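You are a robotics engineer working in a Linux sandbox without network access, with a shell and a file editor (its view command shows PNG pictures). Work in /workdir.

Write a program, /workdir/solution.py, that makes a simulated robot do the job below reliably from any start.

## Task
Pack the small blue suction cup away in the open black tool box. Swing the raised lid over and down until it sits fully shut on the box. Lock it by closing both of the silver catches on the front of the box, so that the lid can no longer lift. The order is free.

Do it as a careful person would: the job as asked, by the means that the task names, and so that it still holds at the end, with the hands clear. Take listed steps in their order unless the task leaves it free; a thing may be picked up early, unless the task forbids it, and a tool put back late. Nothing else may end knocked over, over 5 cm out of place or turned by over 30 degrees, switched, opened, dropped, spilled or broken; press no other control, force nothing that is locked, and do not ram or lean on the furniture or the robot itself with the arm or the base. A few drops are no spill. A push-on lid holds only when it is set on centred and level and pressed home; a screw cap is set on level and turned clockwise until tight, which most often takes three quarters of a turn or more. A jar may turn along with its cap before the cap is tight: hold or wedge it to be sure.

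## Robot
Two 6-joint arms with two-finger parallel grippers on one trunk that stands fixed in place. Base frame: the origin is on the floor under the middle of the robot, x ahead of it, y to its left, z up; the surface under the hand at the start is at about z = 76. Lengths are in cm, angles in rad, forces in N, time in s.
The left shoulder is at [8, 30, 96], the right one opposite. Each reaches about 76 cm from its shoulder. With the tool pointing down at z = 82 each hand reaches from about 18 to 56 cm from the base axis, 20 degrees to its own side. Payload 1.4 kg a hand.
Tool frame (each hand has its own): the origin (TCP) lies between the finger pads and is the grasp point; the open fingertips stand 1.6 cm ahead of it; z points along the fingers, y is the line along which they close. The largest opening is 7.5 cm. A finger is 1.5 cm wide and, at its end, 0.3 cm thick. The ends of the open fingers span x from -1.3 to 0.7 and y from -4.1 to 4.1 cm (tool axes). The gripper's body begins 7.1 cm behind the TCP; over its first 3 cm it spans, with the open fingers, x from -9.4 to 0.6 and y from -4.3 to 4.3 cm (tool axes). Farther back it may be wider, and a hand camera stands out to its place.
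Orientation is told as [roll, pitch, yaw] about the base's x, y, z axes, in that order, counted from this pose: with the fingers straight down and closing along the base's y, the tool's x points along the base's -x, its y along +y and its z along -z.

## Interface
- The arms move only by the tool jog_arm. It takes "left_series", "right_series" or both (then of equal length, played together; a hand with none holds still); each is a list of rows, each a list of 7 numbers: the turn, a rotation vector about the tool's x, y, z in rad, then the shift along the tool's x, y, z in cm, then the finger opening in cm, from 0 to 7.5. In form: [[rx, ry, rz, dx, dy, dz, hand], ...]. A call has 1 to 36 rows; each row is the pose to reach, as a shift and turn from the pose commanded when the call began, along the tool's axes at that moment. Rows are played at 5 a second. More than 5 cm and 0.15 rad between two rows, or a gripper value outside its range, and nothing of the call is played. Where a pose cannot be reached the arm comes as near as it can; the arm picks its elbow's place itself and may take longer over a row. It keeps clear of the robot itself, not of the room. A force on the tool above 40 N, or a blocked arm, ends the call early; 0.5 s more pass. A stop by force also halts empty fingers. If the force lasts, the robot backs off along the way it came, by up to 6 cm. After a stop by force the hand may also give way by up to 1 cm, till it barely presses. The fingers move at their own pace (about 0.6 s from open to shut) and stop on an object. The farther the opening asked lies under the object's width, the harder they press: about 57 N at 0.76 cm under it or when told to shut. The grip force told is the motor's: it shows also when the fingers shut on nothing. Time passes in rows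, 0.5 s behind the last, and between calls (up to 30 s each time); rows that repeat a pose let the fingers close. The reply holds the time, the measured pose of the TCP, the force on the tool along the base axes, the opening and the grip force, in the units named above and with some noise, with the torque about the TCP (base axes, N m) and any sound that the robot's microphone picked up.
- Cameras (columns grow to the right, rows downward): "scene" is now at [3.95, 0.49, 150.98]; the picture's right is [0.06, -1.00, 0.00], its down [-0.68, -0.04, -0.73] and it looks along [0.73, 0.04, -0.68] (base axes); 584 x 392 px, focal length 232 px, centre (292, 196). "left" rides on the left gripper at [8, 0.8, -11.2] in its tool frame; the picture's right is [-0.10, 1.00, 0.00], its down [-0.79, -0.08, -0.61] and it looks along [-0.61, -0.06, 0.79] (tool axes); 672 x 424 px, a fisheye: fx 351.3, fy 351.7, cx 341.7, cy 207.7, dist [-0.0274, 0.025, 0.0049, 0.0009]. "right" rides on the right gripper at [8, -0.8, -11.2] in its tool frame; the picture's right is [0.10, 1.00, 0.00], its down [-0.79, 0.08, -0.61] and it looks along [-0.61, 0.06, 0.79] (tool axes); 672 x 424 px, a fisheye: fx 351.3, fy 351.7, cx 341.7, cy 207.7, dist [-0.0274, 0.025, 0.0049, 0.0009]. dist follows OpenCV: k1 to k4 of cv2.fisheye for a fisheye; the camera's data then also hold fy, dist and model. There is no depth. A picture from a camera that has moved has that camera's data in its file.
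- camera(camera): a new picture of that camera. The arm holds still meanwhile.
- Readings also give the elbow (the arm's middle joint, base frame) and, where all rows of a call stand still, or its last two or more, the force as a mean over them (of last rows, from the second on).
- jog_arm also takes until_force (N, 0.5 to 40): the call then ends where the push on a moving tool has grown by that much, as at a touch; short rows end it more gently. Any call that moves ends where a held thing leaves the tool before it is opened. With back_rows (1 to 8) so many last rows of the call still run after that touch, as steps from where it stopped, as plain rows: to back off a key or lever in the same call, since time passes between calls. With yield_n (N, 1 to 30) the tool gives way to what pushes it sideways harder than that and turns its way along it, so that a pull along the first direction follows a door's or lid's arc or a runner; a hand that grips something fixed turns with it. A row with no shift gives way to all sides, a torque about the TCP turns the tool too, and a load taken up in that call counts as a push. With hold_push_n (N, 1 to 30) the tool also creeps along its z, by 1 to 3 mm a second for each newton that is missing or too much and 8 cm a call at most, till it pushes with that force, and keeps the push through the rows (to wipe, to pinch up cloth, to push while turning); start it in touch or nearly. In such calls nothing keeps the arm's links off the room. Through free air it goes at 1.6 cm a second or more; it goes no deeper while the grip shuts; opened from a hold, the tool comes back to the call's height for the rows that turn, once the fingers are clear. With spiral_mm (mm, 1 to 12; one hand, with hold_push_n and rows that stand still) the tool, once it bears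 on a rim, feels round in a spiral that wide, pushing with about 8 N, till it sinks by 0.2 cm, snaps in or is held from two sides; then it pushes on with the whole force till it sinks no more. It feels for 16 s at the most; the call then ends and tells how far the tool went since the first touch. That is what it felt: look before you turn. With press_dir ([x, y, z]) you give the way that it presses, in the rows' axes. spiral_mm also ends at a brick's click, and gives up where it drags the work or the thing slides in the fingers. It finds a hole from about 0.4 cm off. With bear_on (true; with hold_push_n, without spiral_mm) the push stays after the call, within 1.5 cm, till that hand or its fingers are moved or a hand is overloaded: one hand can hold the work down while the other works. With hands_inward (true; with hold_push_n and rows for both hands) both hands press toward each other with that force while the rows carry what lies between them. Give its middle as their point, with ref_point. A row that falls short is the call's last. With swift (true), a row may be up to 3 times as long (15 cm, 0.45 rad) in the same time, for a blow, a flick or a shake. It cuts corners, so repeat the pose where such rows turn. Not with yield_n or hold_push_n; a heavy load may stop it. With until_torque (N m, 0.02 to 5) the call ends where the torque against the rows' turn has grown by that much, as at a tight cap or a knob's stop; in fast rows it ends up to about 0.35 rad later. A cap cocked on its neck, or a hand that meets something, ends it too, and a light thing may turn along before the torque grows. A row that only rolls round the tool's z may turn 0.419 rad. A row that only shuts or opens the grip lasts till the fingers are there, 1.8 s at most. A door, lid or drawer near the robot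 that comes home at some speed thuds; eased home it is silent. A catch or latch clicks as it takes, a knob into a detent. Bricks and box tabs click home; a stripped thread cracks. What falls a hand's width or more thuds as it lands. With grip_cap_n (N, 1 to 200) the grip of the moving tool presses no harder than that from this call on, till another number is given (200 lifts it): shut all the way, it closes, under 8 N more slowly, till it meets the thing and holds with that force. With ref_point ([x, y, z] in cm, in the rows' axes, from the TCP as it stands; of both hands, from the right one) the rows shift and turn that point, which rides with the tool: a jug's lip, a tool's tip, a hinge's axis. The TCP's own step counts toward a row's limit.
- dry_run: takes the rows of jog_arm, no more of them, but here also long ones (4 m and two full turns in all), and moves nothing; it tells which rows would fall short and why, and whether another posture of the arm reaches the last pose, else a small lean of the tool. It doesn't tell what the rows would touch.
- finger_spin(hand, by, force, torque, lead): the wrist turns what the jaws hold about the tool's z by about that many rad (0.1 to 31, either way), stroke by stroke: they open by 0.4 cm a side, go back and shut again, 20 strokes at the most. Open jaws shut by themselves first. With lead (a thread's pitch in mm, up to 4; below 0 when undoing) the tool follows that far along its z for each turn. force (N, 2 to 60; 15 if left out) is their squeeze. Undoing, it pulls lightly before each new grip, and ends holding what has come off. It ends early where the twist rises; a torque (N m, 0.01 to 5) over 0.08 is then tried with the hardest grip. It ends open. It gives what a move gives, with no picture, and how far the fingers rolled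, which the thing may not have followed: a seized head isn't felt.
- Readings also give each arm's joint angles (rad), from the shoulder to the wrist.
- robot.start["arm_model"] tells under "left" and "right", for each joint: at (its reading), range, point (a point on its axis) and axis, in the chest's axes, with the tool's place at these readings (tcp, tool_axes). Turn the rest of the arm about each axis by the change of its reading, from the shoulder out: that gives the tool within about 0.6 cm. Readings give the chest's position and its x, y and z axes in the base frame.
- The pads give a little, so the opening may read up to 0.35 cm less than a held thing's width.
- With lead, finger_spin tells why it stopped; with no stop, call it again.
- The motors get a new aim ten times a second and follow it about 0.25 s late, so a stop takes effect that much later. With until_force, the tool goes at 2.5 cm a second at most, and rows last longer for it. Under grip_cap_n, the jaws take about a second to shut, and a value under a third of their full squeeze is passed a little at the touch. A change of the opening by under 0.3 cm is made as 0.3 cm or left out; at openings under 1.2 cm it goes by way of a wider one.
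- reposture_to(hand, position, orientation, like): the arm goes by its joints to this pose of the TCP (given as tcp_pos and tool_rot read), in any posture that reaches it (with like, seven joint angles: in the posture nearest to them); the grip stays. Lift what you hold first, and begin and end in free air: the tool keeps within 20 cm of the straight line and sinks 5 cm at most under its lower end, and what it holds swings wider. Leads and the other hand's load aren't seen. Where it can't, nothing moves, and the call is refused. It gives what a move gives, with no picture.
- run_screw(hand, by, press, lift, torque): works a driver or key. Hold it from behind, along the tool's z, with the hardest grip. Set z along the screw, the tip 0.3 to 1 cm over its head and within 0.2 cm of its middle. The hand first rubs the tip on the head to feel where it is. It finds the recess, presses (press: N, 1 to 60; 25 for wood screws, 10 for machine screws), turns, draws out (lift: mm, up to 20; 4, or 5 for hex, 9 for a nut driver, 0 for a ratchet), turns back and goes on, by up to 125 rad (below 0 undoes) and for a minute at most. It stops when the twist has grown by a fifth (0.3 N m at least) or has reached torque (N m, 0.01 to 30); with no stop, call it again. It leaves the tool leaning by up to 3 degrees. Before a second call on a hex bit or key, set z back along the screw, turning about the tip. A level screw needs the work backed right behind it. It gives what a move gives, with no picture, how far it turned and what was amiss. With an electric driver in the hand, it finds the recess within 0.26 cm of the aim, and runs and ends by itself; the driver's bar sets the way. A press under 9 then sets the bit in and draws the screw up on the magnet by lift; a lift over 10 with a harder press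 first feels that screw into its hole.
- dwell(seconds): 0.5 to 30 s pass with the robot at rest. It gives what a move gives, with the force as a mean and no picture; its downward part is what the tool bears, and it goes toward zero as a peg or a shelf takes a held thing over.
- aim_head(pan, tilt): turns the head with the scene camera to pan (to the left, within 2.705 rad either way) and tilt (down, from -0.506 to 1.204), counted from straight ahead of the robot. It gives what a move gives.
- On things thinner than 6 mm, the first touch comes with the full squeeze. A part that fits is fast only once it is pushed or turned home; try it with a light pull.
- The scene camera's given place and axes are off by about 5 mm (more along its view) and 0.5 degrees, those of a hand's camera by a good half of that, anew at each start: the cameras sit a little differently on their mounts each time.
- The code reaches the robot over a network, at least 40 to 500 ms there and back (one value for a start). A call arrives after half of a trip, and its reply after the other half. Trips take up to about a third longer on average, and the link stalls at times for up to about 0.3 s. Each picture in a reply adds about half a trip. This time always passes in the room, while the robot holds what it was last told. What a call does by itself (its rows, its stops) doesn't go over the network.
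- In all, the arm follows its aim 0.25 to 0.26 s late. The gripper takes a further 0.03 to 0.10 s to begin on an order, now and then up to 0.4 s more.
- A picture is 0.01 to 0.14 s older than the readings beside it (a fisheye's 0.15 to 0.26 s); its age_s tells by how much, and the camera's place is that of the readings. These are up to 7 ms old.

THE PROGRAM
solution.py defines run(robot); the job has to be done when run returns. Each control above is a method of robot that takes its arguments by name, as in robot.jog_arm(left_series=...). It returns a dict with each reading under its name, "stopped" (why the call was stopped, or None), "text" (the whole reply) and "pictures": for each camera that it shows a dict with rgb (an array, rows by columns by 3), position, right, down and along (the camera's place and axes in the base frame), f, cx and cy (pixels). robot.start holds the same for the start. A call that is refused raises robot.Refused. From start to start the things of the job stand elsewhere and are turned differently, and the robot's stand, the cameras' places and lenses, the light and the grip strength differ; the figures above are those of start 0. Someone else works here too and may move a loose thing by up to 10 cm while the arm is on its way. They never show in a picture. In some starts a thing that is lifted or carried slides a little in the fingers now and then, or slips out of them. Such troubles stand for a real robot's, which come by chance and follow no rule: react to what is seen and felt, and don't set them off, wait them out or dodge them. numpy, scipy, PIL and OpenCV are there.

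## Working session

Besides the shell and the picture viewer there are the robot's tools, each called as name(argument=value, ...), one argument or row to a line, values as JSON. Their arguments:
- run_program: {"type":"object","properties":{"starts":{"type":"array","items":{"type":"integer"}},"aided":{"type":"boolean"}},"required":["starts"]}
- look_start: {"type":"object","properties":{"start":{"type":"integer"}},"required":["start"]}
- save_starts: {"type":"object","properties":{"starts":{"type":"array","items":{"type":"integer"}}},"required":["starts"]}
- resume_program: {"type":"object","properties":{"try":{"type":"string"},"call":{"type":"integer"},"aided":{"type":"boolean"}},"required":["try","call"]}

Start 0 reads:
clock: 0.0
left_tcp_pos: [39.71, 30.26, 88.67]
left_tool_rot: [0.007, -0.002, 0.0]
left_contact_force: [0.4, 1.4, -0.2]
left_moment: [-0.02, -0.01, -0.01]
left_width: 7.5
left_grip_force: 0.0
left_joint angles: [-0.003, 0.464, 0.0, 1.623, 1.052, 1.578, -0.005]
left_elbow: [19.82, 30.11, 119.6]
right_tcp_pos: [39.91, -30.04, 88.54]
right_tool_rot: [0.005, -0.011, 0.001]
right_contact_force: [-0.2, -1.0, -0.6]
right_moment: [0.01, -0.03, 0.01]
right_width: 7.5
right_grip_force: 0.1
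right_joint angles: [-0.003, 0.464, 0.0, 1.627, 1.04, 1.566, -0.005]
right_elbow: [19.81, -29.98, 119.6]
chest position: [0.01, -0.0, 96.01]
chest axes: [[1.0, 0.0, 0.0], [0.0, 1.0, 0.0], [0.0, 0.0, 1.0]]
head pan, tilt: [0.058, 0.747]
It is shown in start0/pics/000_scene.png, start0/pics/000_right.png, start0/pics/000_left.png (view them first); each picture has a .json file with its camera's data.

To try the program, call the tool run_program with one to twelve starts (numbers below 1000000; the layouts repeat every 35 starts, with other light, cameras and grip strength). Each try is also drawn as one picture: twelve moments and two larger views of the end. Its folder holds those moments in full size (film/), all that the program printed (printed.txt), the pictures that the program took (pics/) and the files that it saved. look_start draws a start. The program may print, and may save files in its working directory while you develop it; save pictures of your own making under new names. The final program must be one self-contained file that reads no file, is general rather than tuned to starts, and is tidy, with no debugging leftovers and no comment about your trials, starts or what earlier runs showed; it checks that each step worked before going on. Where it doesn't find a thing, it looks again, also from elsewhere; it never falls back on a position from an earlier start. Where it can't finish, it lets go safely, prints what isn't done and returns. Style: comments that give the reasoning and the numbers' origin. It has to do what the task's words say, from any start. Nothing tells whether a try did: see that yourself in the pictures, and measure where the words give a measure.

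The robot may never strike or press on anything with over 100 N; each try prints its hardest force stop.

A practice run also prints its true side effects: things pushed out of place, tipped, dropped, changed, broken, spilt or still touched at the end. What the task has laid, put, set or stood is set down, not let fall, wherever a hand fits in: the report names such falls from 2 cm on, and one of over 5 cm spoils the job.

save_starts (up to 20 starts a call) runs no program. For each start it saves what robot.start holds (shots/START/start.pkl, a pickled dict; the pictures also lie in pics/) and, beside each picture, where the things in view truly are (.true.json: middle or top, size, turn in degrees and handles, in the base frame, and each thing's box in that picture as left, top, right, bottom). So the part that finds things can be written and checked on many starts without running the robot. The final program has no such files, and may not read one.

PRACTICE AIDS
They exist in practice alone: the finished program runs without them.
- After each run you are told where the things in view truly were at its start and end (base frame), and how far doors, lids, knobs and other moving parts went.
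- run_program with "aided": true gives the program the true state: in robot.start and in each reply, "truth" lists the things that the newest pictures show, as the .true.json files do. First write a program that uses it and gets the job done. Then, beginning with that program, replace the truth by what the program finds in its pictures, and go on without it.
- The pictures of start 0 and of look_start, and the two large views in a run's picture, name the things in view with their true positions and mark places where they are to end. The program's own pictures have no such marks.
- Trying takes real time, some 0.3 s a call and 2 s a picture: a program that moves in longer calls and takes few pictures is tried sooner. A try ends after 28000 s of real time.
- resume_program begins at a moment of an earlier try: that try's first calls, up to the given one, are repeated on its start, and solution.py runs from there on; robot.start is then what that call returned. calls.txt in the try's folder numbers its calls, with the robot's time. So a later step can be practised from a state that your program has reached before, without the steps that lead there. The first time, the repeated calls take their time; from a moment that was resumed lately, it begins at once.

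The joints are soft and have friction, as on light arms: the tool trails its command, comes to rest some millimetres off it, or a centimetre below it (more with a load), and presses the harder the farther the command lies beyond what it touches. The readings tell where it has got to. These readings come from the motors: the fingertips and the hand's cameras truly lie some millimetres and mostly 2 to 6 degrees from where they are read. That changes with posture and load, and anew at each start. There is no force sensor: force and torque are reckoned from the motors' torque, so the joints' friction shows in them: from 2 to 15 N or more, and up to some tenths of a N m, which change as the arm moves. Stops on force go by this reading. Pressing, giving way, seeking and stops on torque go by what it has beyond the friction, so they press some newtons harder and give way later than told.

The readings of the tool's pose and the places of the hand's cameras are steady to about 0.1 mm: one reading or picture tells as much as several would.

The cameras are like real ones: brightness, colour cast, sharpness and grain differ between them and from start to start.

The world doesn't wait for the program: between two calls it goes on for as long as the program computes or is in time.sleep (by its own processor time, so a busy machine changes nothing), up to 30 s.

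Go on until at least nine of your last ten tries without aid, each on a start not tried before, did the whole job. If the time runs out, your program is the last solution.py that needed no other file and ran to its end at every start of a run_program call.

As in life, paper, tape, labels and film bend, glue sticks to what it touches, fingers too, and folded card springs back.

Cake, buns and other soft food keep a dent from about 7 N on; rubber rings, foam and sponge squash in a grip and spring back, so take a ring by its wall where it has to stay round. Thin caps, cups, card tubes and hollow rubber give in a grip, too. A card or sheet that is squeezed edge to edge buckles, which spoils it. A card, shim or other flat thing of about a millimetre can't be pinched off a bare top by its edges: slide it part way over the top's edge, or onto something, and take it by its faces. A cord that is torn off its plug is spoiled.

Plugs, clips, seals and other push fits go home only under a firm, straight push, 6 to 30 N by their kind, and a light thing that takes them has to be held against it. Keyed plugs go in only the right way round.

```bash
cd /workdir; ls -laR . | head -50; cat start0/pics/*.json; nproc; free -g; python3 -c "import cv2, scipy, numpy; print(cv2.__version__, scipy.__version__, numpy.__version__)"
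```

```text
.:
total 16
drwxr-xr-x  4 agent agent 4096 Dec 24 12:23 .
drwxr-xr-x 22 root  root  4096 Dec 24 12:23 ..
drwxr-xr-x  2 agent agent 4096 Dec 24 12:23 pics
drwxr-xr-x  3 agent agent 4096 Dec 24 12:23 start0

./pics:
total 8
drwxr-xr-x 2 agent agent 4096 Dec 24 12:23 .
drwxr-xr-x 4 agent agent 4096 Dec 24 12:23 ..

./start0:
total 12
drwxr-xr-x 3 agent agent 4096 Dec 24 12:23 .
drwxr-xr-x 4 agent agent 4096 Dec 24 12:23 ..
drwxr-xr-x 2 agent agent 4096 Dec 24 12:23 pics

./start0/pics:
total 964
drwxr-xr-x 2 agent agent   4096 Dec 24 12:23 .
drwxr-xr-x 3 agent agent   4096 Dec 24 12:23 ..
-rw-r--r-- 1 agent agent    270 Jan  1  1970 000_left.json
-rw-r--r-- 1 agent agent 377829 Jan  1  1970 000_left.png
-rw-r--r-- 1 agent agent    269 Jan  1  1970 000_right.json
-rw-r--r-- 1 agent agent 283581 Jan  1  1970 000_right.png
-rw-r--r-- 1 agent agent    194 Jan  1  1970 000_scene.json
-rw-r--r-- 1 agent agent 295426 Jan  1  1970 000_scene.png
{"position": [31.68, 30.96, 99.87], "right": [0.0984, 0.9951, 0.0072], "down": [0.7865, -0.0822, 0.612], "along": [0.6097, -0.0546, -0.7908], "f": 351.3, "cx": 341.7, "cy": 207.7, "fy": 351.7, "dist": [-0.0274, 0.025, 0.0049, 0.0009], "model": "fisheye", "age_s": 0.245}{"position": [31.75, -30.84, 99.51], "right": [-0.0984, 0.9951, 0.0052], "down": [0.7813, 0.074, 0.6198], "along": [0.6164, 0.065, -0.7848], "f": 351.3, "cx": 341.7, "cy": 207.7, "fy": 351.7, "dist": [-0.0274, 0.025, 0.0049, 0.0009], "model": "fisheye", "age_s": 0.185}{"position": [3.95, 0.49, 150.98], "right": [0.0571, -0.9984, 0.0], "down": [-0.6783, -0.0388, -0.7337], "along": [0.7325, 0.0419, -0.6795], "f": 232.5, "cx": 292.0, "cy": 196.0, "age_s": 0.036}2
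               total        used        free      shared  buff/cache   available
Mem:               3           0           3           0           0           3
Swap:              0           0           0
4.12.0 1.16.1 2.3.5
```

View /workdir/start0/pics/000_scene.png

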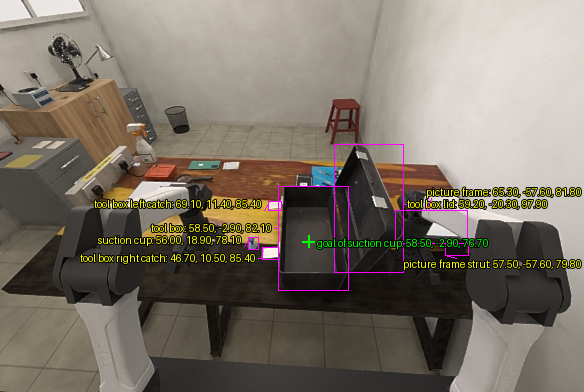

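View /workdir/start0/pics/000_right.png

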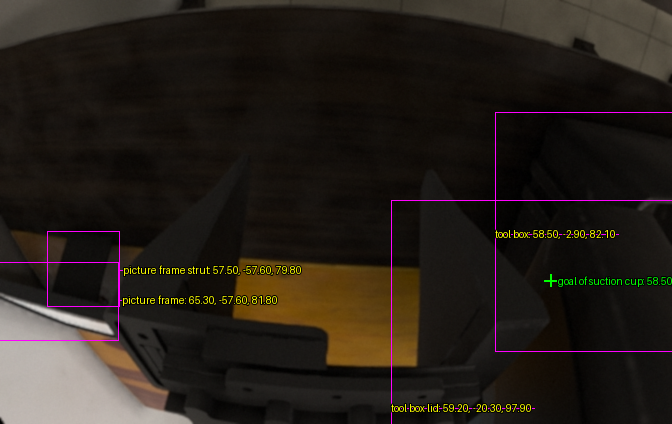

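View /workdir/start0/pics/000_left.png

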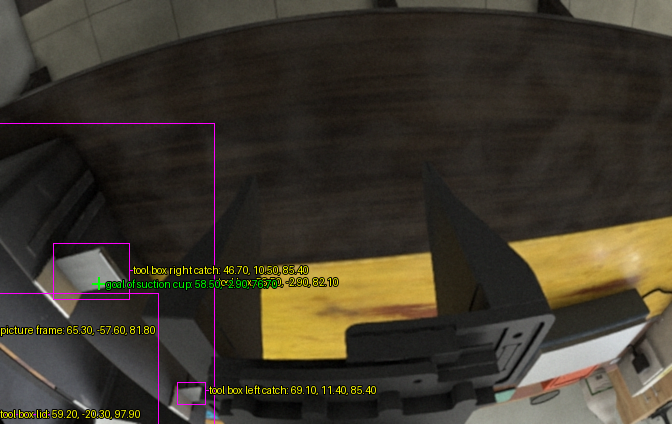

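save_starts(
  starts=[0,1,2,3,4,5,6,7,8,9,10,11,12,13,14,15,16,17,18,19],
)

```text
shots/0: start.pkl, pics/000_scene.true.json, pics/000_right.true.json, pics/000_left.true.json
shots/1: start.pkl, pics/000_scene.true.json, pics/000_right.true.json, pics/000_left.true.json
shots/2: start.pkl, pics/000_scene.true.json, pics/000_right.true.json, pics/000_left.true.json
shots/3: start.pkl, pics/000_scene.true.json, pics/000_right.true.json, pics/000_left.true.json
shots/4: start.pkl, pics/000_scene.true.json, pics/000_right.true.json, pics/000_left.true.json
shots/5: start.pkl, pics/000_scene.true.json, pics/000_right.true.json, pics/000_left.true.json
shots/6: start.pkl, pics/000_scene.true.json, pics/000_right.true.json, pics/000_left.true.json
shots/7: start.pkl, pics/000_scene.true.json, pics/000_right.true.json, pics/000_left.true.json
shots/8: start.pkl, pics/000_scene.true.json, pics/000_right.true.json, pics/000_left.true.json
shots/9: start.pkl, pics/000_scene.true.json, pics/000_right.true.json, pics/000_left.true.json
shots/10: start.pkl, pics/000_scene.true.json, pics/000_right.true.json, pics/000_left.true.json
shots/11: start.pkl, pics/000_scene.true.json, pics/000_right.true.json, pics/000_left.true.json
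shots/12: start.pkl, pics/000_scene.true.json, pics/000_right.true.json, pics/000_left.true.json
shots/13: start.pkl, pics/000_scene.true.json, pics/000_right.true.json, pics/000_left.true.json
shots/14: start.pkl, pics/000_scene.true.json, pics/000_right.true.json, pics/000_left.true.json
shots/15: start.pkl, pics/000_scene.true.json, pics/000_right.true.json, pics/000_left.true.json
shots/16: start.pkl, pics/000_scene.true.json, pics/000_right.true.json, pics/000_left.true.json
shots/17: start.pkl, pics/000_scene.true.json, pics/000_right.true.json, pics/000_left.true.json
shots/18: start.pkl, pics/000_scene.true.json, pics/000_right.true.json, pics/000_left.true.json
shots/19: start.pkl, pics/000_scene.true.json, pics/000_right.true.json, pics/000_left.true.json
```

look_start(
  start=1,
)

```text
clock: 0.0
left_tcp_pos: [39.65, 30.14, 88.49]
left_tool_rot: [-0.003, 0.002, -0.002]
left_contact_force: [0.5, 0.0, -0.2]
left_moment: [-0.01, 0.01, 0.0]
left_width: 7.49
left_grip_force: 0.0
left_joint angles: [-0.005, 0.466, 0.0, 1.63, 1.047, 1.567, -0.007]
left_elbow: [19.91, 30.09, 119.6]
right_tcp_pos: [37.86, -40.72, 88.41]
right_tool_rot: [0.007, -0.002, 0.007]
right_contact_force: [0.1, 0.1, -0.4]
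right_moment: [0.02, -0.02, 0.05]
right_width: 7.49
right_grip_force: 0.1
right_joint angles: [-0.29, 0.457, 0.0, 1.646, 1.038, 1.564, -0.297]
right_elbow: [19.09, -33.9, 119.7]
chest position: [-0.0, -0.01, 96.0]
chest axes: [[1.0, 0.0, 0.0], [0.0, 1.0, 0.0], [0.0, 0.0, 1.0]]
head pan, tilt: [-0.363, 0.827]
pictures: runs/002_start1/pics/000_scene.png, runs/002_start1/pics/000_right.png, runs/002_start1/pics/000_left.png
```

save_starts(
  starts=[20,21,22,23,24,25,26,27,28,29,30,31,32,33,34],
)

```text
shots/20: start.pkl, pics/000_scene.true.json, pics/000_right.true.json, pics/000_left.true.json
shots/21: start.pkl, pics/000_scene.true.json, pics/000_right.true.json, pics/000_left.true.json
shots/22: start.pkl, pics/000_scene.true.json, pics/000_right.true.json, pics/000_left.true.json
shots/23: start.pkl, pics/000_scene.true.json, pics/000_right.true.json, pics/000_left.true.json
shots/24: start.pkl, pics/000_scene.true.json, pics/000_right.true.json, pics/000_left.true.json
shots/25: start.pkl, pics/000_scene.true.json, pics/000_right.true.json, pics/000_left.true.json
shots/26: start.pkl, pics/000_scene.true.json, pics/000_right.true.json, pics/000_left.true.json
shots/27: start.pkl, pics/000_scene.true.json, pics/000_right.true.json, pics/000_left.true.json
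shots/28: start.pkl, pics/000_scene.true.json, pics/000_right.true.json, pics/000_left.true.json
shots/29: start.pkl, pics/000_scene.true.json, pics/000_right.true.json, pics/000_left.true.json
shots/30: start.pkl, pics/000_scene.true.json, pics/000_right.true.json, pics/000_left.true.json
shots/31: start.pkl, pics/000_scene.true.json, pics/000_right.true.json, pics/000_left.true.json
shots/32: start.pkl, pics/000_scene.true.json, pics/000_right.true.json, pics/000_left.true.json
shots/33: start.pkl, pics/000_scene.true.json, pics/000_right.true.json, pics/000_left.true.json
shots/34: start.pkl, pics/000_scene.true.json, pics/000_right.true.json, pics/000_left.true.json
```

```bash
cd /workdir; cat shots/0/pics/000_scene.true.json; echo; python3 -c "
import pickle,numpy as np
s=pickle.load(open('shots/0/start.pkl','rb'))
for k,v in s.items():
    if k=='pictures':
        for c,p in v.items(): print(c,{a:(b if a!='rgb' else b.shape) for a,b in p.items()})
    else: print(k,':',v)
"
```

```text
{"time_s": 0.0, "things": [{"name": "suction cup", "centre": [56.0, 18.9, 78.1], "size": [3.8, 3.8, 4.2], "yaw": -9.0, "tilt": 0, "foot_top_z": [76.0, 80.2], "box": [248, 237, 258, 249]}, {"name": "tool box", "centre": [58.5, -2.9, 82.1], "size": [40.0, 20.8, 12.3], "yaw": -178.0, "tilt": 0, "foot_top_z": [76.0, 88.3], "box": [278, 186, 348, 290]}, {"name": "tool box lid", "centre": [59.2, -20.3, 97.9], "handles": [[59.2, -19.6, 108.9]], "moves": "turns", "axis": [1.0, 0.04, 0.0], "pivot": [58.9, -13.5, 88.4], "now": 105.0, "shut_open": [0.0, 105.0], "box": [334, 144, 403, 272]}, {"name": "tool box left catch", "centre": [69.1, 11.4, 85.4], "handles": [[69.0, 13.5, 85.0]], "moves": "turns", "axis": [-1.0, -0.04, 0.0], "pivot": [69.2, 8.8, 85.9], "now": 100.0, "shut_open": [0.0, 100.0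], "box": [268, 201, 281, 210]}, {"name": "tool box right catch", "centre": [46.7, 10.5, 85.4], "handles": [[46.6, 12.5, 85.0]], "moves": "turns", "axis": [-1.0, -0.04, 0.0], "pivot": [46.8, 7.8, 85.9], "now": 100.0, "shut_open": [0.0, 100.0], "box": [262, 247, 278, 259]}, {"name": "picture frame strut", "centre": [57.5, -57.6, 79.8], "moves": "turns", "axis": [0.0, 1.0, 0.0], "pivot": [59.2, -57.6, 83.6], "now": 0.0, "shut_open": [-88.0, 0.0], "box": [445, 243, 468, 255]}, {"name": "picture frame", "centre": [65.3, -57.6, 81.8], "size": [34.3, 25.5, 1.4], "yaw": 90.0, "tilt": 24, "foot_top_z": [76.0, 87.6], "box": [395, 210, 467, 243]}]}
stopped : None
text : clock: 0.0
left_tcp_pos: [39.71, 30.26, 88.67]
left_tool_rot: [0.007, -0.002, 0.0]
left_contact_force: [0.4, 1.4, -0.2]
left_moment: [-0.02, -0.01, -0.01]
left_width: 7.5
left_grip_force: 0.0
left_joint angles: [-0.003, 0.464, 0.0, 1.623, 1.052, 1.578, -0.005]
left_elbow: [19.82, 30.11, 119.6]
right_tcp_pos: [39.91, -30.04, 88.54]
right_tool_rot: [0.005, -0.011, 0.001]
right_contact_force: [-0.2, -1.0, -0.6]
right_moment: [0.01, -0.03, 0.01]
right_width: 7.5
right_grip_force: 0.1
right_joint angles: [-0.003, 0.464, 0.0, 1.627, 1.04, 1.566, -0.005]
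right_elbow: [19.81, -29.98, 119.6]
chest position: [0.01, -0.0, 96.01]
chest axes: [[1.0, 0.0, 0.0], [0.0, 1.0, 0.0], [0.0, 0.0, 1.0]]
head pan, tilt: [0.058, 0.747]
clock : 0.0
left_tcp_pos : [39.71, 30.26, 88.67]
left_tool_rot : [0.007, -0.002, 0.0]
left_contact_force : [0.4, 1.4, -0.2]
left_moment : [-0.02, -0.01, -0.01]
left_width : 7.5
left_grip_force : 0.0
left_joint angles : [-0.003, 0.464, 0.0, 1.623, 1.052, 1.578, -0.005]
left_elbow : [19.82, 30.11, 119.6]
right_tcp_pos : [39.91, -30.04, 88.54]
right_tool_rot : [0.005, -0.011, 0.001]
right_contact_force : [-0.2, -1.0, -0.6]
right_moment : [0.01, -0.03, 0.01]
right_width : 7.5
right_grip_force : 0.1
right_joint angles : [-0.003, 0.464, 0.0, 1.627, 1.04, 1.566, -0.005]
right_elbow : [19.81, -29.98, 119.6]
chest position : [0.01, -0.0, 96.01]
chest axes : [[1.0, 0.0, 0.0], [0.0, 1.0, 0.0], [0.0, 0.0, 1.0]]
head pan, tilt : [0.058, 0.747]
scene {'position': array([  3.95,   0.49, 150.98]), 'right': array([ 0.0571, -0.9984,  0.    ]), 'down': array([-0.6783, -0.0388, -0.7337]), 'along': array([ 0.7325,  0.0419, -0.6795]), 'f': 232.5, 'cx': 292.0, 'cy': 196.0, 'age_s': 0.036, 'rgb': (392, 584, 3)}
right {'position': array([ 31.75, -30.84,  99.51]), 'right': array([-0.0984,  0.9951,  0.0052]), 'down': array([0.7813, 0.074 , 0.6198]), 'along': array([ 0.6164,  0.065 , -0.7848]), 'f': 351.3, 'cx': 341.7, 'cy': 207.7, 'fy': 351.7, 'dist': array([-0.0274,  0.025 ,  0.0049,  0.0009]), 'model': 'fisheye', 'age_s': 0.185, 'rgb': (424, 672, 3)}
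left {'position': array([31.68, 30.96, 99.87]), 'right': array([0.0984, 0.9951, 0.0072]), 'down': array([ 0.7865, -0.0822,  0.612 ]), 'along': array([ 0.6097, -0.0546, -0.7908]), 'f': 351.3, 'cx': 341.7, 'cy': 207.7, 'fy': 351.7, 'dist': array([-0.0274,  0.025 ,  0.0049,  0.0009]), 'model': 'fisheye', 'age_s': 0.245, 'rgb': (424, 672, 3)}
arm_model : {'left': {'at': [-0.00384, 0.46461, 0.0, 1.62351, 1.05243, 1.57708, -0.00471], 'range': [[-2.58309, 3.01942], [-1.53589, 2.05949], [0.0, 0.0], [0.03491, 3.05433], [-1.53589, 1.53589], [0.03491, 3.10669], [-2.05949, 2.05949]], 'point': [[6.0, 30.0, -4.09], [8.0, 30.01, 0.0], [8.0, 30.01, 0.0], [19.83, 30.05, 23.6], [44.09, 30.15, 16.7], [48.05, 30.17, 9.3], [44.1, 30.17, 5.77]], 'axis': [[0.0, 0.0, -1.0], [-0.0039, 1.0, 0.0], [0.0, 0.0, 0.0], [-0.0039, 1.0, 0.0], [-0.0039, 1.0, 0.0], [1.0, 0.0039, 0.0011], [-0.001, -0.0063, 1.0]], 'slides': [False, False, False, False, False, False, False], 'tcp': [39.72, 30.26, -7.33], 'tool_axes': [[-1.0, 0.0008, -0.001], [0.0008, 1.0, 0.0063], [0.001, 0.0063, -1.0]]}, 'right': {'at': [-0.00314, 0.46443, 0.0, 1.62665, 1.04091, 1.56573, -0.00454], 'range': [[-2.58309, 3.01942], [-1.53589, 2.05949], [0.0, 0.0], [0.03491, 3.05433], [-1.53589, 1.53589], [0.03491, 3.10669], [-2.05949, 2.05949]], 'point': [[6.0, -30.0, -4.09], [8.0, -30.0, 0.0], [8.0, -30.0, 0.0], [19.82, -30.04, 23.6], [44.07, -30.12, 16.63], [48.09, -30.14, 9.27], [44.17, -30.11, 5.7]], 'axis': [[0.0, 0.0, 1.0], [0.0032, 1.0, 0.0], [0.0, 0.0, 0.0], [0.0032, 1.0, 0.0], [0.0032, 1.0, 0.0], [-1.0, 0.0032, -0.0097], [0.0097, 0.005, -0.9999]], 'slides': [False, False, False, False, False, False, False], 'tcp': [39.9, -30.05, -7.44], 'tool_axes': [[-1.0, -0.0014, -0.0097], [-0.0014, 1.0, 0.0049], [0.0097, 0.005, -0.9999]]}}
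```

View /workdir/runs/002_start1/pics/000_scene.png

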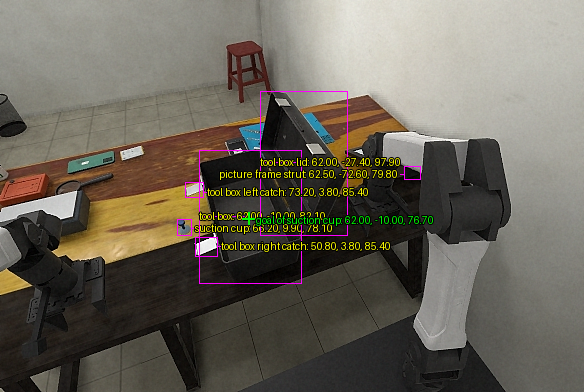

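```bash
cd /workdir; cat > tab.py <<'E'
import json,pickle,numpy as np
for s in range(35):
    t=json.load(open(f'shots/{s}/pics/000_scene.true.json'))
    st=pickle.load(open(f'shots/{s}/start.pkl','rb'))
    d={x['name']:x for x in t['things']}
    b=d['tool box'];c=d.get('suction cup');l=d['tool box lid']
    print(s,'box',b['centre'],b['size'],b['yaw'],'cup',c and c['centre'],c and c['size'],c and c['tilt'],'lid',l['now'],[d[k]['now'] for k in d if 'catch' in k],st['left_tcp_pos'],st['right_tcp_pos'],st['head pan, tilt'],[k for k in d if 'tool box' not in k and k!='suction cup'])
E
python3 tab.py
cat > mont.py <<'E'
import pickle,numpy as np,cv2
for k in range(0,35,12):
    ims=[]
    for s in range(k,k+12):
        if s<35:
            st=pickle.load(open(f'shots/{s}/start.pkl','rb'))
            im=st['pictures']['scene']['rgb'][:,:,::-1].copy()
            cv2.putText(im,str(s),(5,25),0,0.8,(0,255,255),2)
        else: im=np.zeros_like(im)
        ims.append(im)
    cv2.imwrite(f'pics/m{k}.png',np.vstack([np.hstack(ims[i:i+3]) for i in range(0,12,3)]))
E
python3 mont.py
```

```text
0 box [58.5, -2.9, 82.1] [40.0, 20.8, 12.3] -178.0 cup [56.0, 18.9, 78.1] [3.8, 3.8, 4.2] 0 lid 105.0 [100.0, 100.0] [39.71, 30.26, 88.67] [39.91, -30.04, 88.54] [0.058, 0.747] ['picture frame strut', 'picture frame']
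1 box [62.0, -10.0, 82.1] [40.0, 20.8, 12.3] -180.0 cup [66.2, 9.9, 78.1] [3.8, 3.8, 4.2] 0 lid 105.0 [100.0, 100.0] [39.65, 30.14, 88.49] [37.86, -40.72, 88.41] [-0.363, 0.827] ['picture frame strut']
2 box [61.6, -12.7, 82.1] [40.0, 20.8, 12.3] -177.0 cup [60.2, 14.0, 78.1] [3.8, 3.8, 4.2] 0 lid 105.0 [100.0, 100.0] [39.3, 30.04, 88.55] [29.95, -24.4, 88.45] [-0.485, 0.73] []
3 box [62.0, -5.0, 82.1] [40.0, 20.8, 12.3] -180.0 cup [42.5, 9.7, 78.1] [3.8, 3.8, 4.2] 0 lid 105.0 [100.0, 100.0] [39.84, 29.99, 88.79] [39.87, -30.29, 88.66] [-0.201, 0.796] ['picture frame strut']
4 box [56.7, 4.5, 82.1] [40.0, 20.8, 12.3] -175.0 cup [54.0, 23.8, 78.1] [3.8, 3.8, 4.2] 0 lid 105.0 [100.0, 100.0] [39.82, 29.96, 88.44] [39.33, -29.76, 88.44] [-0.337, 0.956] ['picture frame strut']
5 box [57.0, -5.0, 82.1] [40.0, 20.8, 12.3] -180.0 cup [42.5, 24.8, 78.1] [3.8, 3.8, 4.2] 0 lid 105.0 [100.0, 100.0] [39.54, 29.98, 88.76] [39.88, -30.29, 88.59] [-0.052, 0.867] ['picture frame strut']
6 box [57.6, -18.2, 82.1] [40.0, 20.8, 12.3] -180.0 cup [54.0, 18.7, 78.1] [3.8, 3.8, 4.2] 0 lid 105.0 [100.0, 100.0] [39.82, 29.88, 88.48] [48.49, -19.73, 87.42] [-0.421, 0.955] ['warming plate']
7 box [62.0, -5.0, 82.1] [40.0, 20.8, 12.3] -180.0 cup [49.5, 13.1, 78.1] [3.8, 3.8, 4.2] 0 lid 105.0 [100.0, 100.0] [39.68, 29.97, 88.64] [39.77, -30.23, 88.54] [0.07, 0.867] ['picture frame strut']
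8 box [65.1, 2.9, 82.1] [40.0, 20.8, 12.3] -176.0 cup [55.1, 22.7, 78.1] [3.8, 3.8, 4.2] 0 lid 105.0 [100.0, 100.0] [39.89, 29.97, 88.46] [39.81, -30.11, 88.45] [0.129, 0.752] ['picture frame strut']
9 box [52.0, -5.0, 82.1] [40.0, 20.8, 12.3] -180.0 cup [44.9, 9.4, 78.1] [3.8, 3.8, 4.2] 0 lid 105.0 [100.0, 100.0] [39.71, 29.94, 88.41] [39.96, -30.19, 87.62] [-0.29, 0.899] ['picture frame strut', 'picture frame', 'warming plate']
10 box [49.1, -13.5, 82.1] [40.0, 20.8, 12.3] 176.0 cup [40.3, 10.4, 78.1] [3.8, 3.8, 4.2] 0 lid 105.0 [100.0, 100.0] [39.38, 29.89, 88.79] [37.92, -41.0, 88.54] [-0.278, 0.997] ['picture frame strut', 'picture frame', 'warming plate']
11 box [52.7, -6.6, 82.1] [40.0, 20.8, 12.3] 176.0 cup [45.6, 25.9, 78.1] [3.8, 3.8, 4.2] 0 lid 105.0 [100.0, 100.0] [39.65, 30.1, 88.54] [38.04, -41.04, 88.57] [-0.302, 0.97] ['picture frame strut', 'picture frame', 'warming plate']
12 box [49.4, -3.0, 82.1] [40.0, 20.8, 12.3] -178.0 cup [60.6, 13.2, 78.1] [3.8, 3.8, 4.2] 0 lid 105.0 [100.0, 100.0] [39.78, 29.98, 88.73] [39.86, -30.21, 88.64] [-0.492, 1.045] ['picture frame strut']
13 box [52.0, -5.0, 82.1] [40.0, 20.8, 12.3] -180.0 cup [44.1, 22.4, 78.1] [3.8, 3.8, 4.2] 0 lid 105.0 [100.0, 100.0] [39.72, 29.98, 88.45] [39.8, -30.19, 87.56] [-0.333, 0.834] ['picture frame strut', 'warming plate', 'picture frame']
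14 box [52.0, -5.0, 82.1] [40.0, 20.8, 12.3] -180.0 cup [52.9, 20.5, 78.1] [3.8, 3.8, 4.2] 0 lid 105.0 [100.0, 100.0] [39.71, 30.05, 88.46] [39.75, -30.26, 87.58] [-0.325, 0.885] ['picture frame strut', 'warming plate', 'picture frame']
15 box [56.0, -15.3, 82.1] [40.0, 20.8, 12.3] 176.0 cup [50.3, 8.9, 78.1] [3.8, 3.8, 4.2] 0 lid 105.0 [100.0, 100.0] [39.79, 30.26, 88.62] [37.92, -40.97, 88.63] [-0.543, 0.822] ['picture frame strut', 'picture frame', 'warming plate']
16 box [54.7, -13.9, 82.1] [40.0, 20.8, 12.3] 178.0 cup [40.5, 26.8, 78.1] [3.8, 3.8, 4.2] 0 lid 105.0 [100.0, 100.0] [39.65, 29.95, 88.67] [37.82, -41.17, 88.61] [-0.361, 0.803] ['picture frame strut', 'picture frame']
17 box [53.8, -7.5, 82.1] [40.0, 20.8, 12.3] -179.0 cup [36.0, 16.9, 78.1] [3.8, 3.8, 4.2] 0 lid 105.0 [100.0, 100.0] [39.69, 30.07, 88.44] [37.88, -40.95, 88.42] [-0.248, 1.037] ['picture frame strut', 'picture frame']
18 box [57.0, -10.0, 82.1] [40.0, 20.8, 12.3] -180.0 cup [50.2, 8.7, 78.1] [3.8, 3.8, 4.2] 0 lid 105.0 [100.0, 100.0] [39.79, 30.13, 88.49] [37.79, -40.77, 88.44] [-0.293, 0.815] ['picture frame strut', 'picture frame', 'warming plate']
19 box [62.4, -4.9, 82.2] [40.0, 20.8, 12.3] -180.0 cup [41.4, 19.6, 78.1] [3.8, 3.8, 4.2] 0 lid 105.0 [100.0, 100.0] [39.72, 30.14, 88.64] [39.69, -30.25, 88.53] [-0.115, 0.845] ['picture frame strut']
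20 box [62.0, -10.0, 82.1] [40.0, 20.8, 12.3] -180.0 cup [53.4, 23.1, 78.1] [3.8, 3.8, 4.2] 0 lid 105.0 [100.0, 100.0] [39.7, 29.75, 88.57] [37.87, -40.83, 88.48] [-0.333, 0.935] ['picture frame strut']
21 box [52.0, -5.0, 82.1] [40.0, 20.8, 12.3] -180.0 cup [36.6, 13.4, 78.1] [3.8, 3.8, 4.2] 0 lid 105.0 [100.0, 100.0] [39.63, 30.27, 88.42] [39.84, -30.22, 87.59] [-0.284, 0.848] ['picture frame strut', 'warming plate', 'picture frame']
22 box [62.0, 0.0, 82.1] [40.0, 20.8, 12.3] -180.0 cup [63.6, 17.8, 78.1] [3.8, 3.8, 4.2] 0 lid 105.0 [100.0, 100.0] [39.72, 29.79, 88.53] [39.36, -30.06, 88.44] [-0.269, 0.96] ['picture frame strut']
23 box [57.0, -5.0, 82.1] [40.0, 20.8, 12.3] -180.0 cup [48.5, 13.9, 78.1] [3.8, 3.8, 4.2] 0 lid 105.0 [100.0, 100.0] [39.68, 29.97, 88.63] [39.79, -30.27, 88.58] [-0.054, 0.81] ['picture frame strut']
24 box [56.1, -10.4, 82.1] [40.0, 20.8, 12.3] -174.0 cup [45.9, 5.8, 78.1] [3.8, 3.8, 4.2] 0 lid 105.0 [100.0, 100.0] [39.35, 29.93, 89.07] [37.89, -41.01, 88.63] [-0.134, 0.953] ['picture frame strut', 'picture frame', 'warming plate']
25 box [57.0, -10.0, 82.1] [40.0, 20.8, 12.3] -180.0 cup [51.0, 15.9, 78.1] [3.8, 3.8, 4.2] 0 lid 105.0 [100.0, 100.0] [39.34, 30.14, 88.97] [37.97, -40.71, 88.58] [-0.321, 0.789] ['picture frame strut', 'picture frame', 'warming plate']
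26 box [56.4, -7.6, 82.1] [40.0, 20.8, 12.3] -179.0 cup [46.6, 19.4, 78.1] [3.8, 3.8, 4.2] 0 lid 105.0 [100.0, 100.0] [39.71, 29.92, 88.5] [37.91, -40.67, 88.46] [0.01, 0.86] ['picture frame strut', 'picture frame']
27 box [55.7, -4.9, 82.1] [40.0, 20.8, 12.3] -180.0 cup [46.8, 22.7, 78.1] [3.8, 3.8, 4.2] 0 lid 105.0 [100.0, 100.0] [39.57, 29.99, 88.81] [40.23, -30.16, 88.23] [-0.225, 0.874] ['picture frame strut']
28 box [57.2, -14.4, 82.1] [40.0, 20.8, 12.3] -176.0 cup [48.5, 8.2, 78.1] [3.8, 3.8, 4.2] 0 lid 105.0 [100.0, 100.0] [39.81, 29.99, 88.67] [37.76, -41.05, 88.59] [-0.248, 0.798] ['picture frame strut', 'picture frame']
29 box [62.0, -5.0, 82.1] [40.0, 20.8, 12.3] -180.0 cup [60.8, 9.3, 78.1] [3.8, 3.8, 4.2] 0 lid 105.0 [100.0, 100.0] [39.81, 29.71, 88.59] [39.75, -30.3, 88.55] [-0.175, 0.773] ['picture frame strut']
30 box [62.0, -5.0, 82.2] [40.0, 20.8, 12.3] 180.0 cup [47.9, 21.9, 78.1] [3.8, 3.8, 4.2] 0 lid 105.0 [100.0, 100.0] [39.67, 29.83, 88.58] [40.07, -30.23, 88.59] [-0.407, 0.979] ['picture frame strut']
31 box [60.8, -5.5, 82.1] [40.0, 20.8, 12.3] -180.0 cup [40.6, 20.9, 78.1] [3.8, 3.8, 4.2] 0 lid 105.0 [100.0, 100.0] [39.58, 29.95, 88.58] [38.03, -40.82, 88.52] [0.051, 0.873] ['picture frame strut', 'picture frame']
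32 box [53.4, -10.3, 82.1] [40.0, 20.8, 12.3] -177.0 cup [49.2, 15.1, 78.1] [3.8, 3.8, 4.2] 0 lid 105.0 [100.0, 100.0] [39.77, 30.11, 88.46] [37.95, -40.83, 88.45] [-0.335, 0.859] ['picture frame strut', 'picture frame', 'warming plate']
33 box [58.4, -5.7, 82.1] [40.0, 20.8, 12.3] 176.0 cup [49.3, 28.6, 78.1] [3.8, 3.8, 4.2] 0 lid 105.0 [100.0, 100.0] [39.73, 30.28, 88.66] [39.88, -30.02, 88.56] [-0.178, 0.785] ['picture frame strut']
34 box [52.0, -5.0, 82.1] [40.0, 20.8, 12.3] -180.0 cup [37.8, 15.6, 78.1] [3.8, 3.8, 4.2] 0 lid 105.0 [100.0, 100.0] [39.75, 30.28, 88.46] [39.9, -30.2, 87.57] [-0.058, 1.004] ['picture frame strut', 'warming plate', 'picture frame']
```

View /workdir/pics/m0.png

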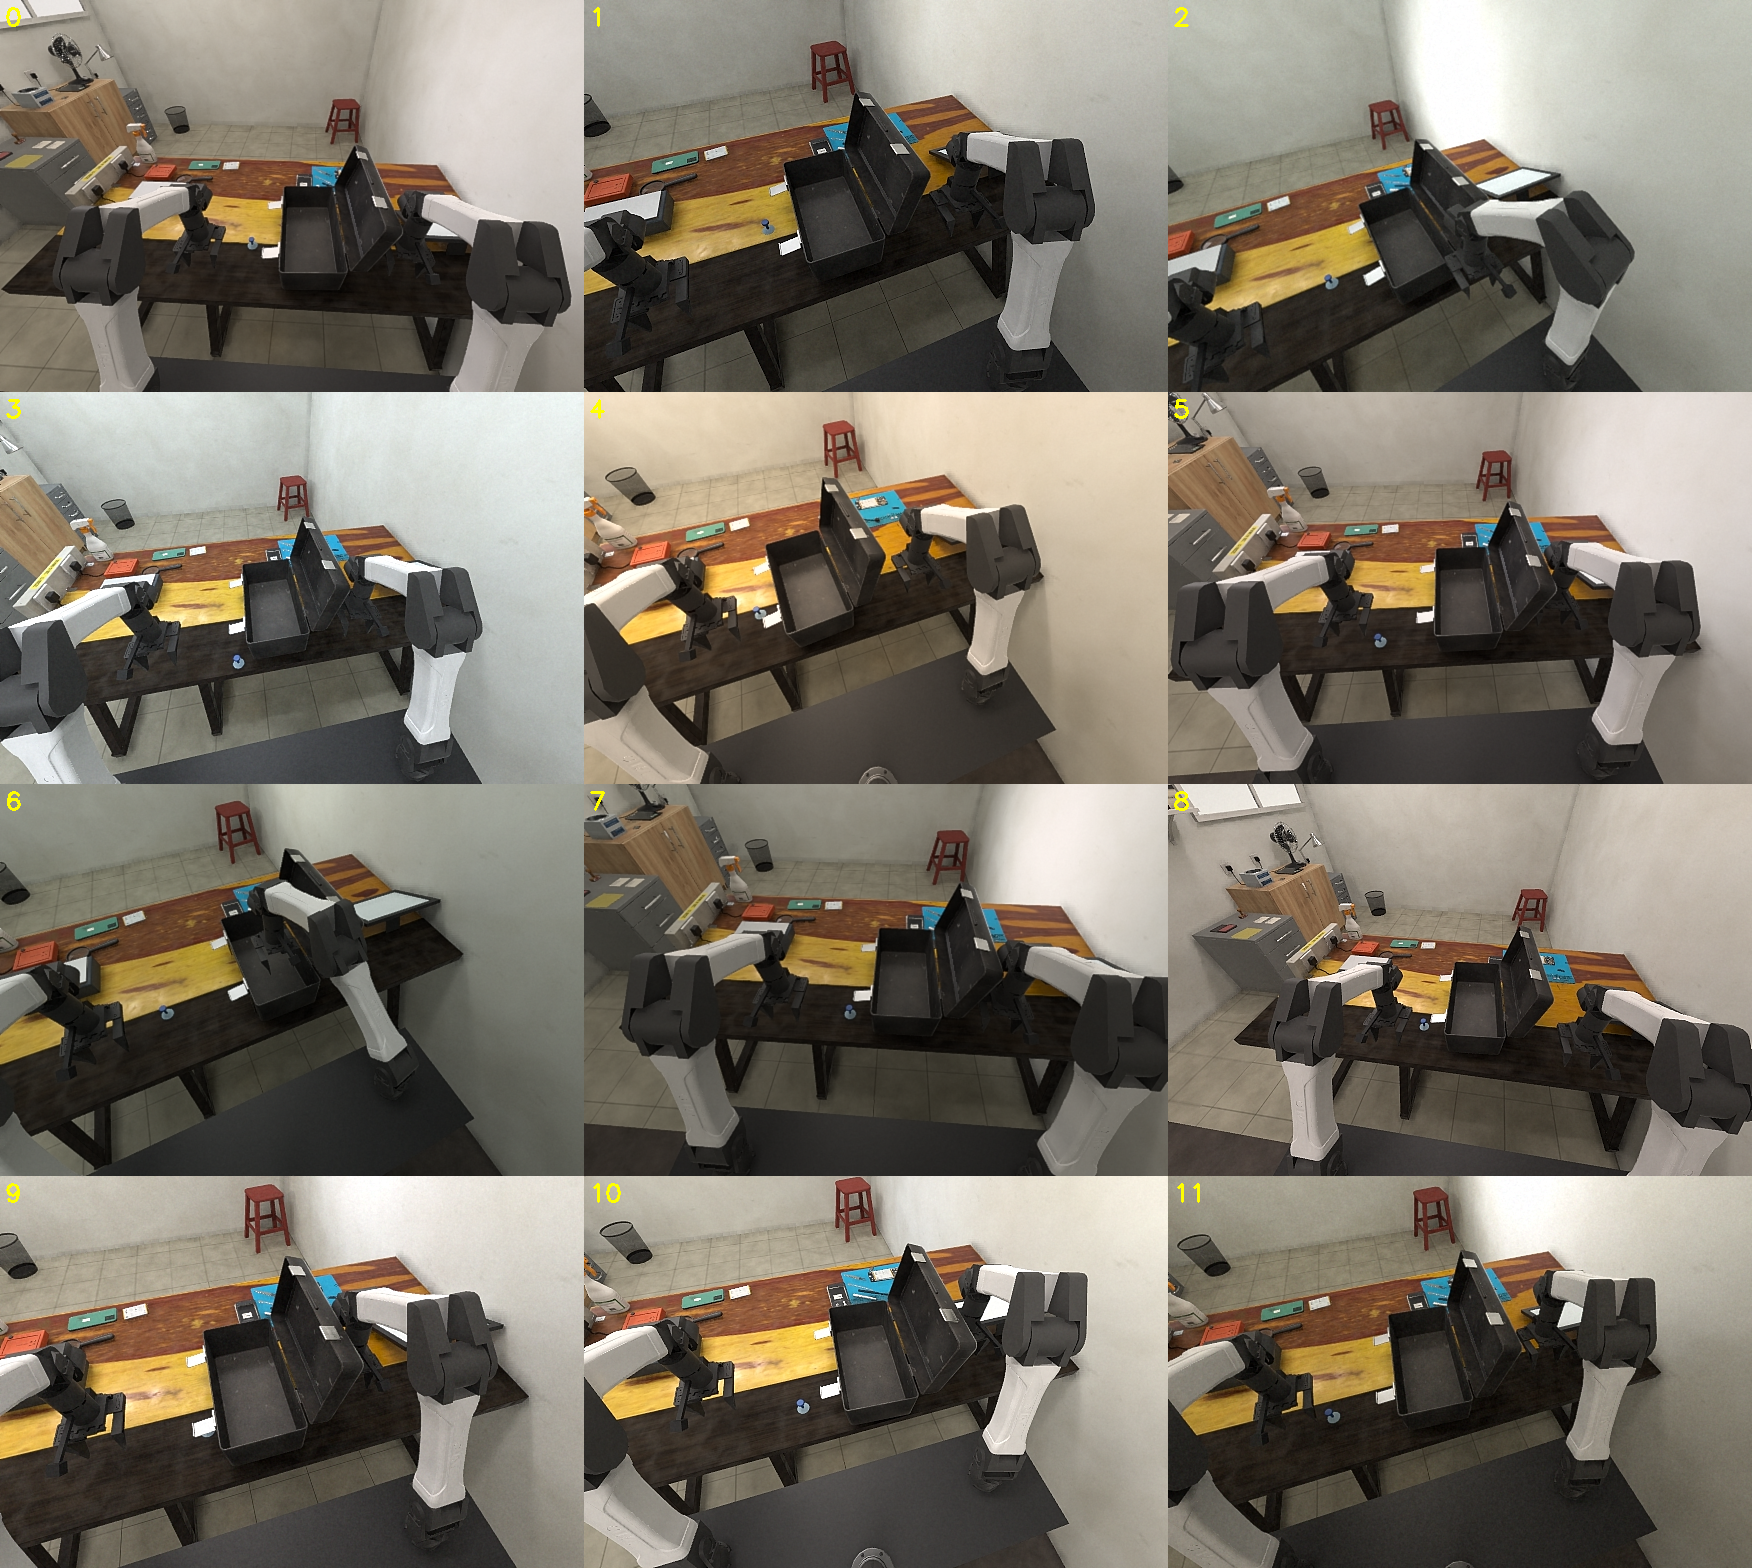

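View /workdir/pics/m12.png

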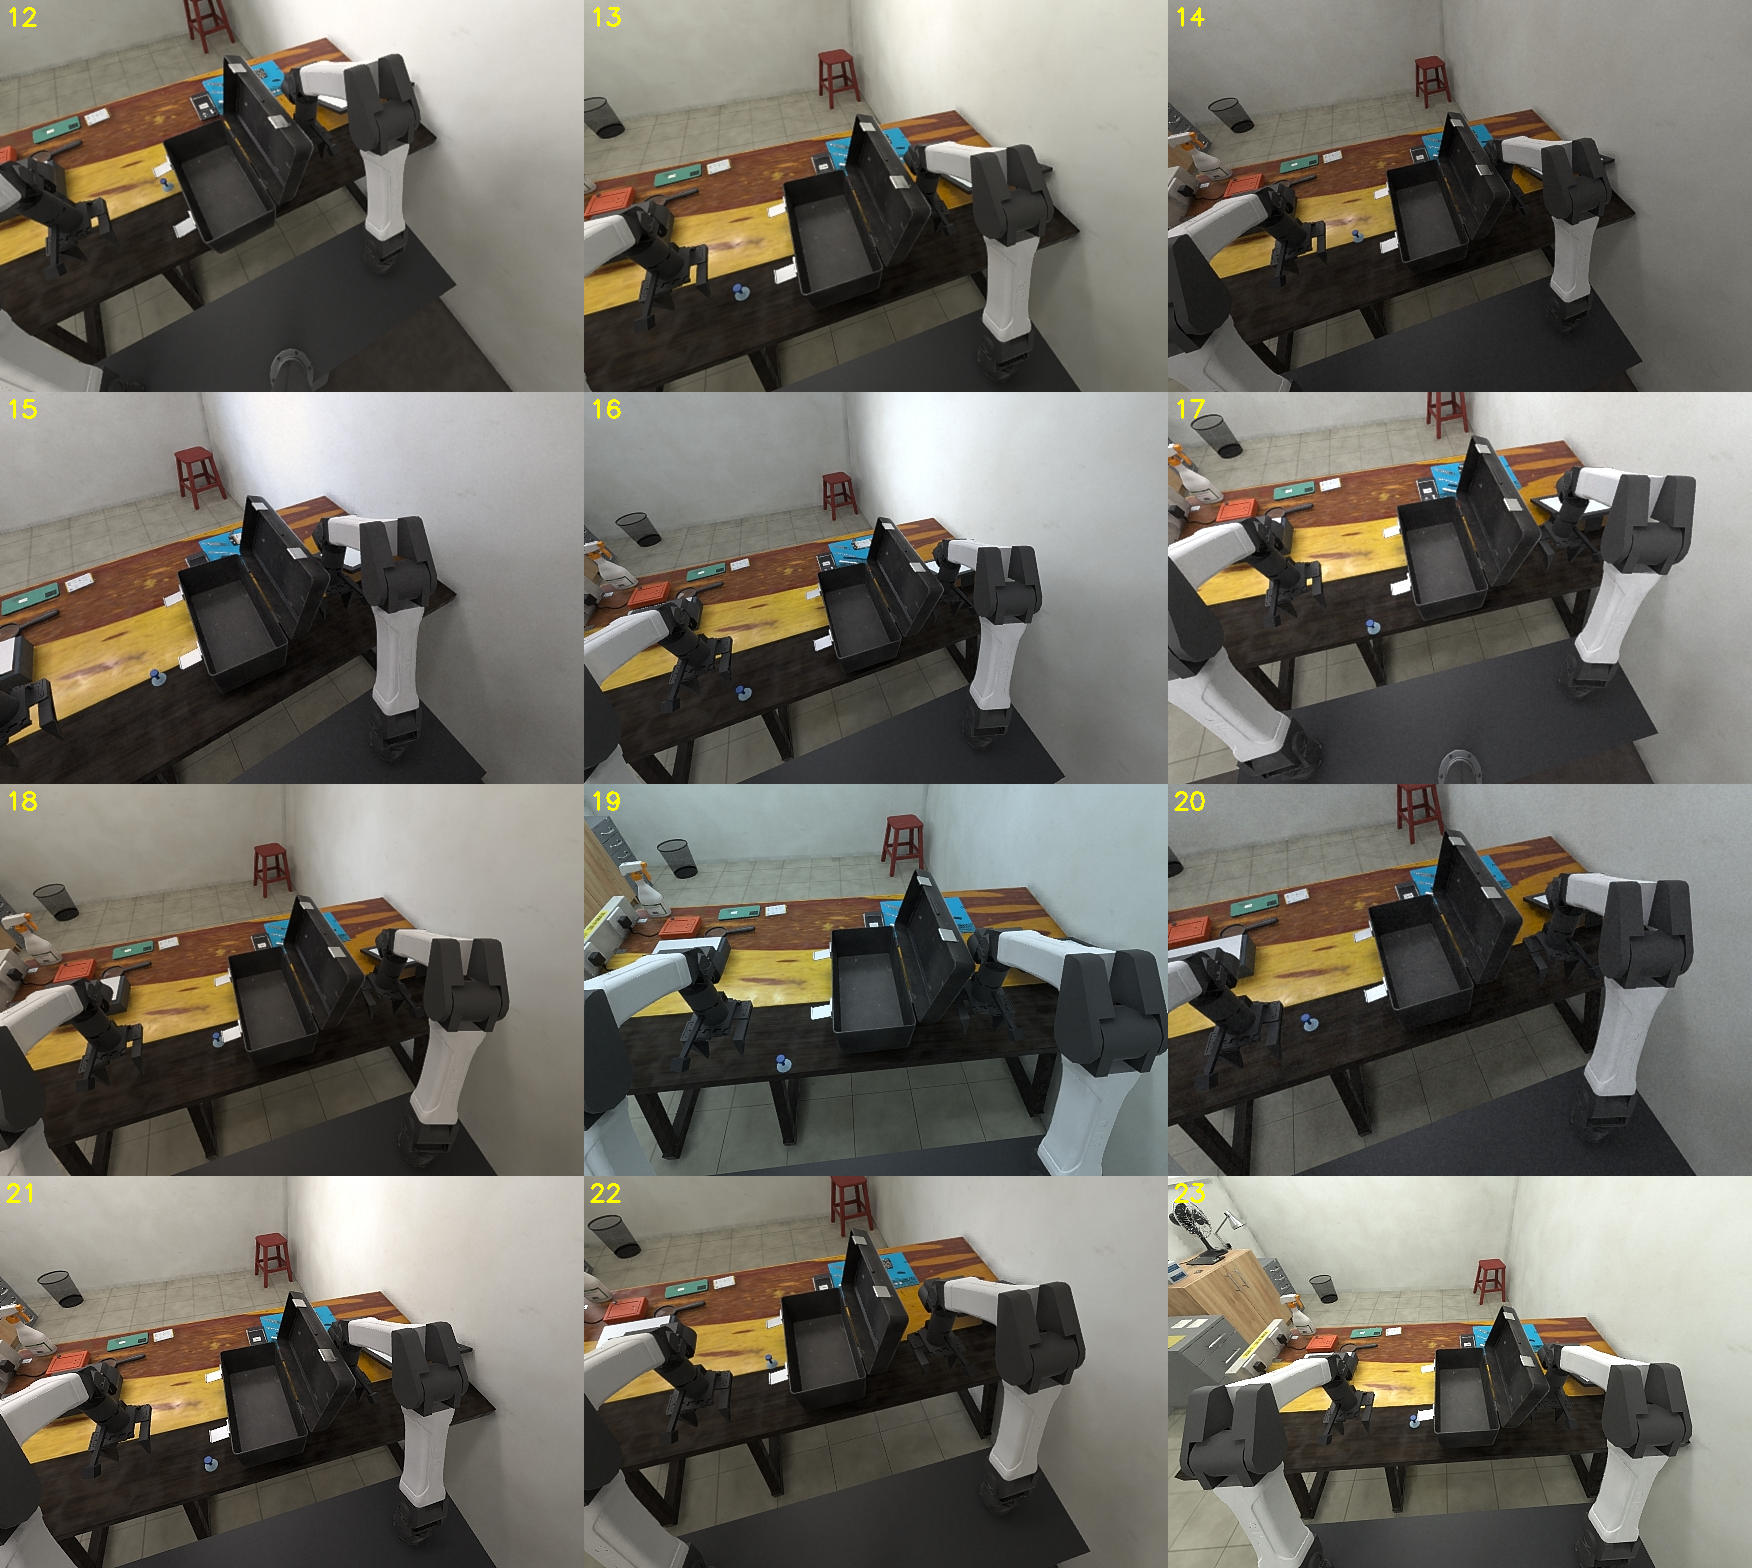

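```bash
cd /workdir; python3 -c "
import pickle,cv2,numpy as np
ims=[]
for s,(x,y) in ((9,(170,60)),(10,(180,60))):
    im=pickle.load(open(f'shots/{s}/start.pkl','rb'))['pictures']['scene']['rgb'][:,:,::-1]
    c=im[y:y+240,x:x+220].astype(np.float32)/255
    ims.append(cv2.resize((c**0.6*255).astype(np.uint8),None,fx=3.5,fy=3.5,interpolation=cv2.INTER_CUBIC))
cv2.imwrite('pics/z.png',np.hstack(ims))
"
```

```text
(no output)
```

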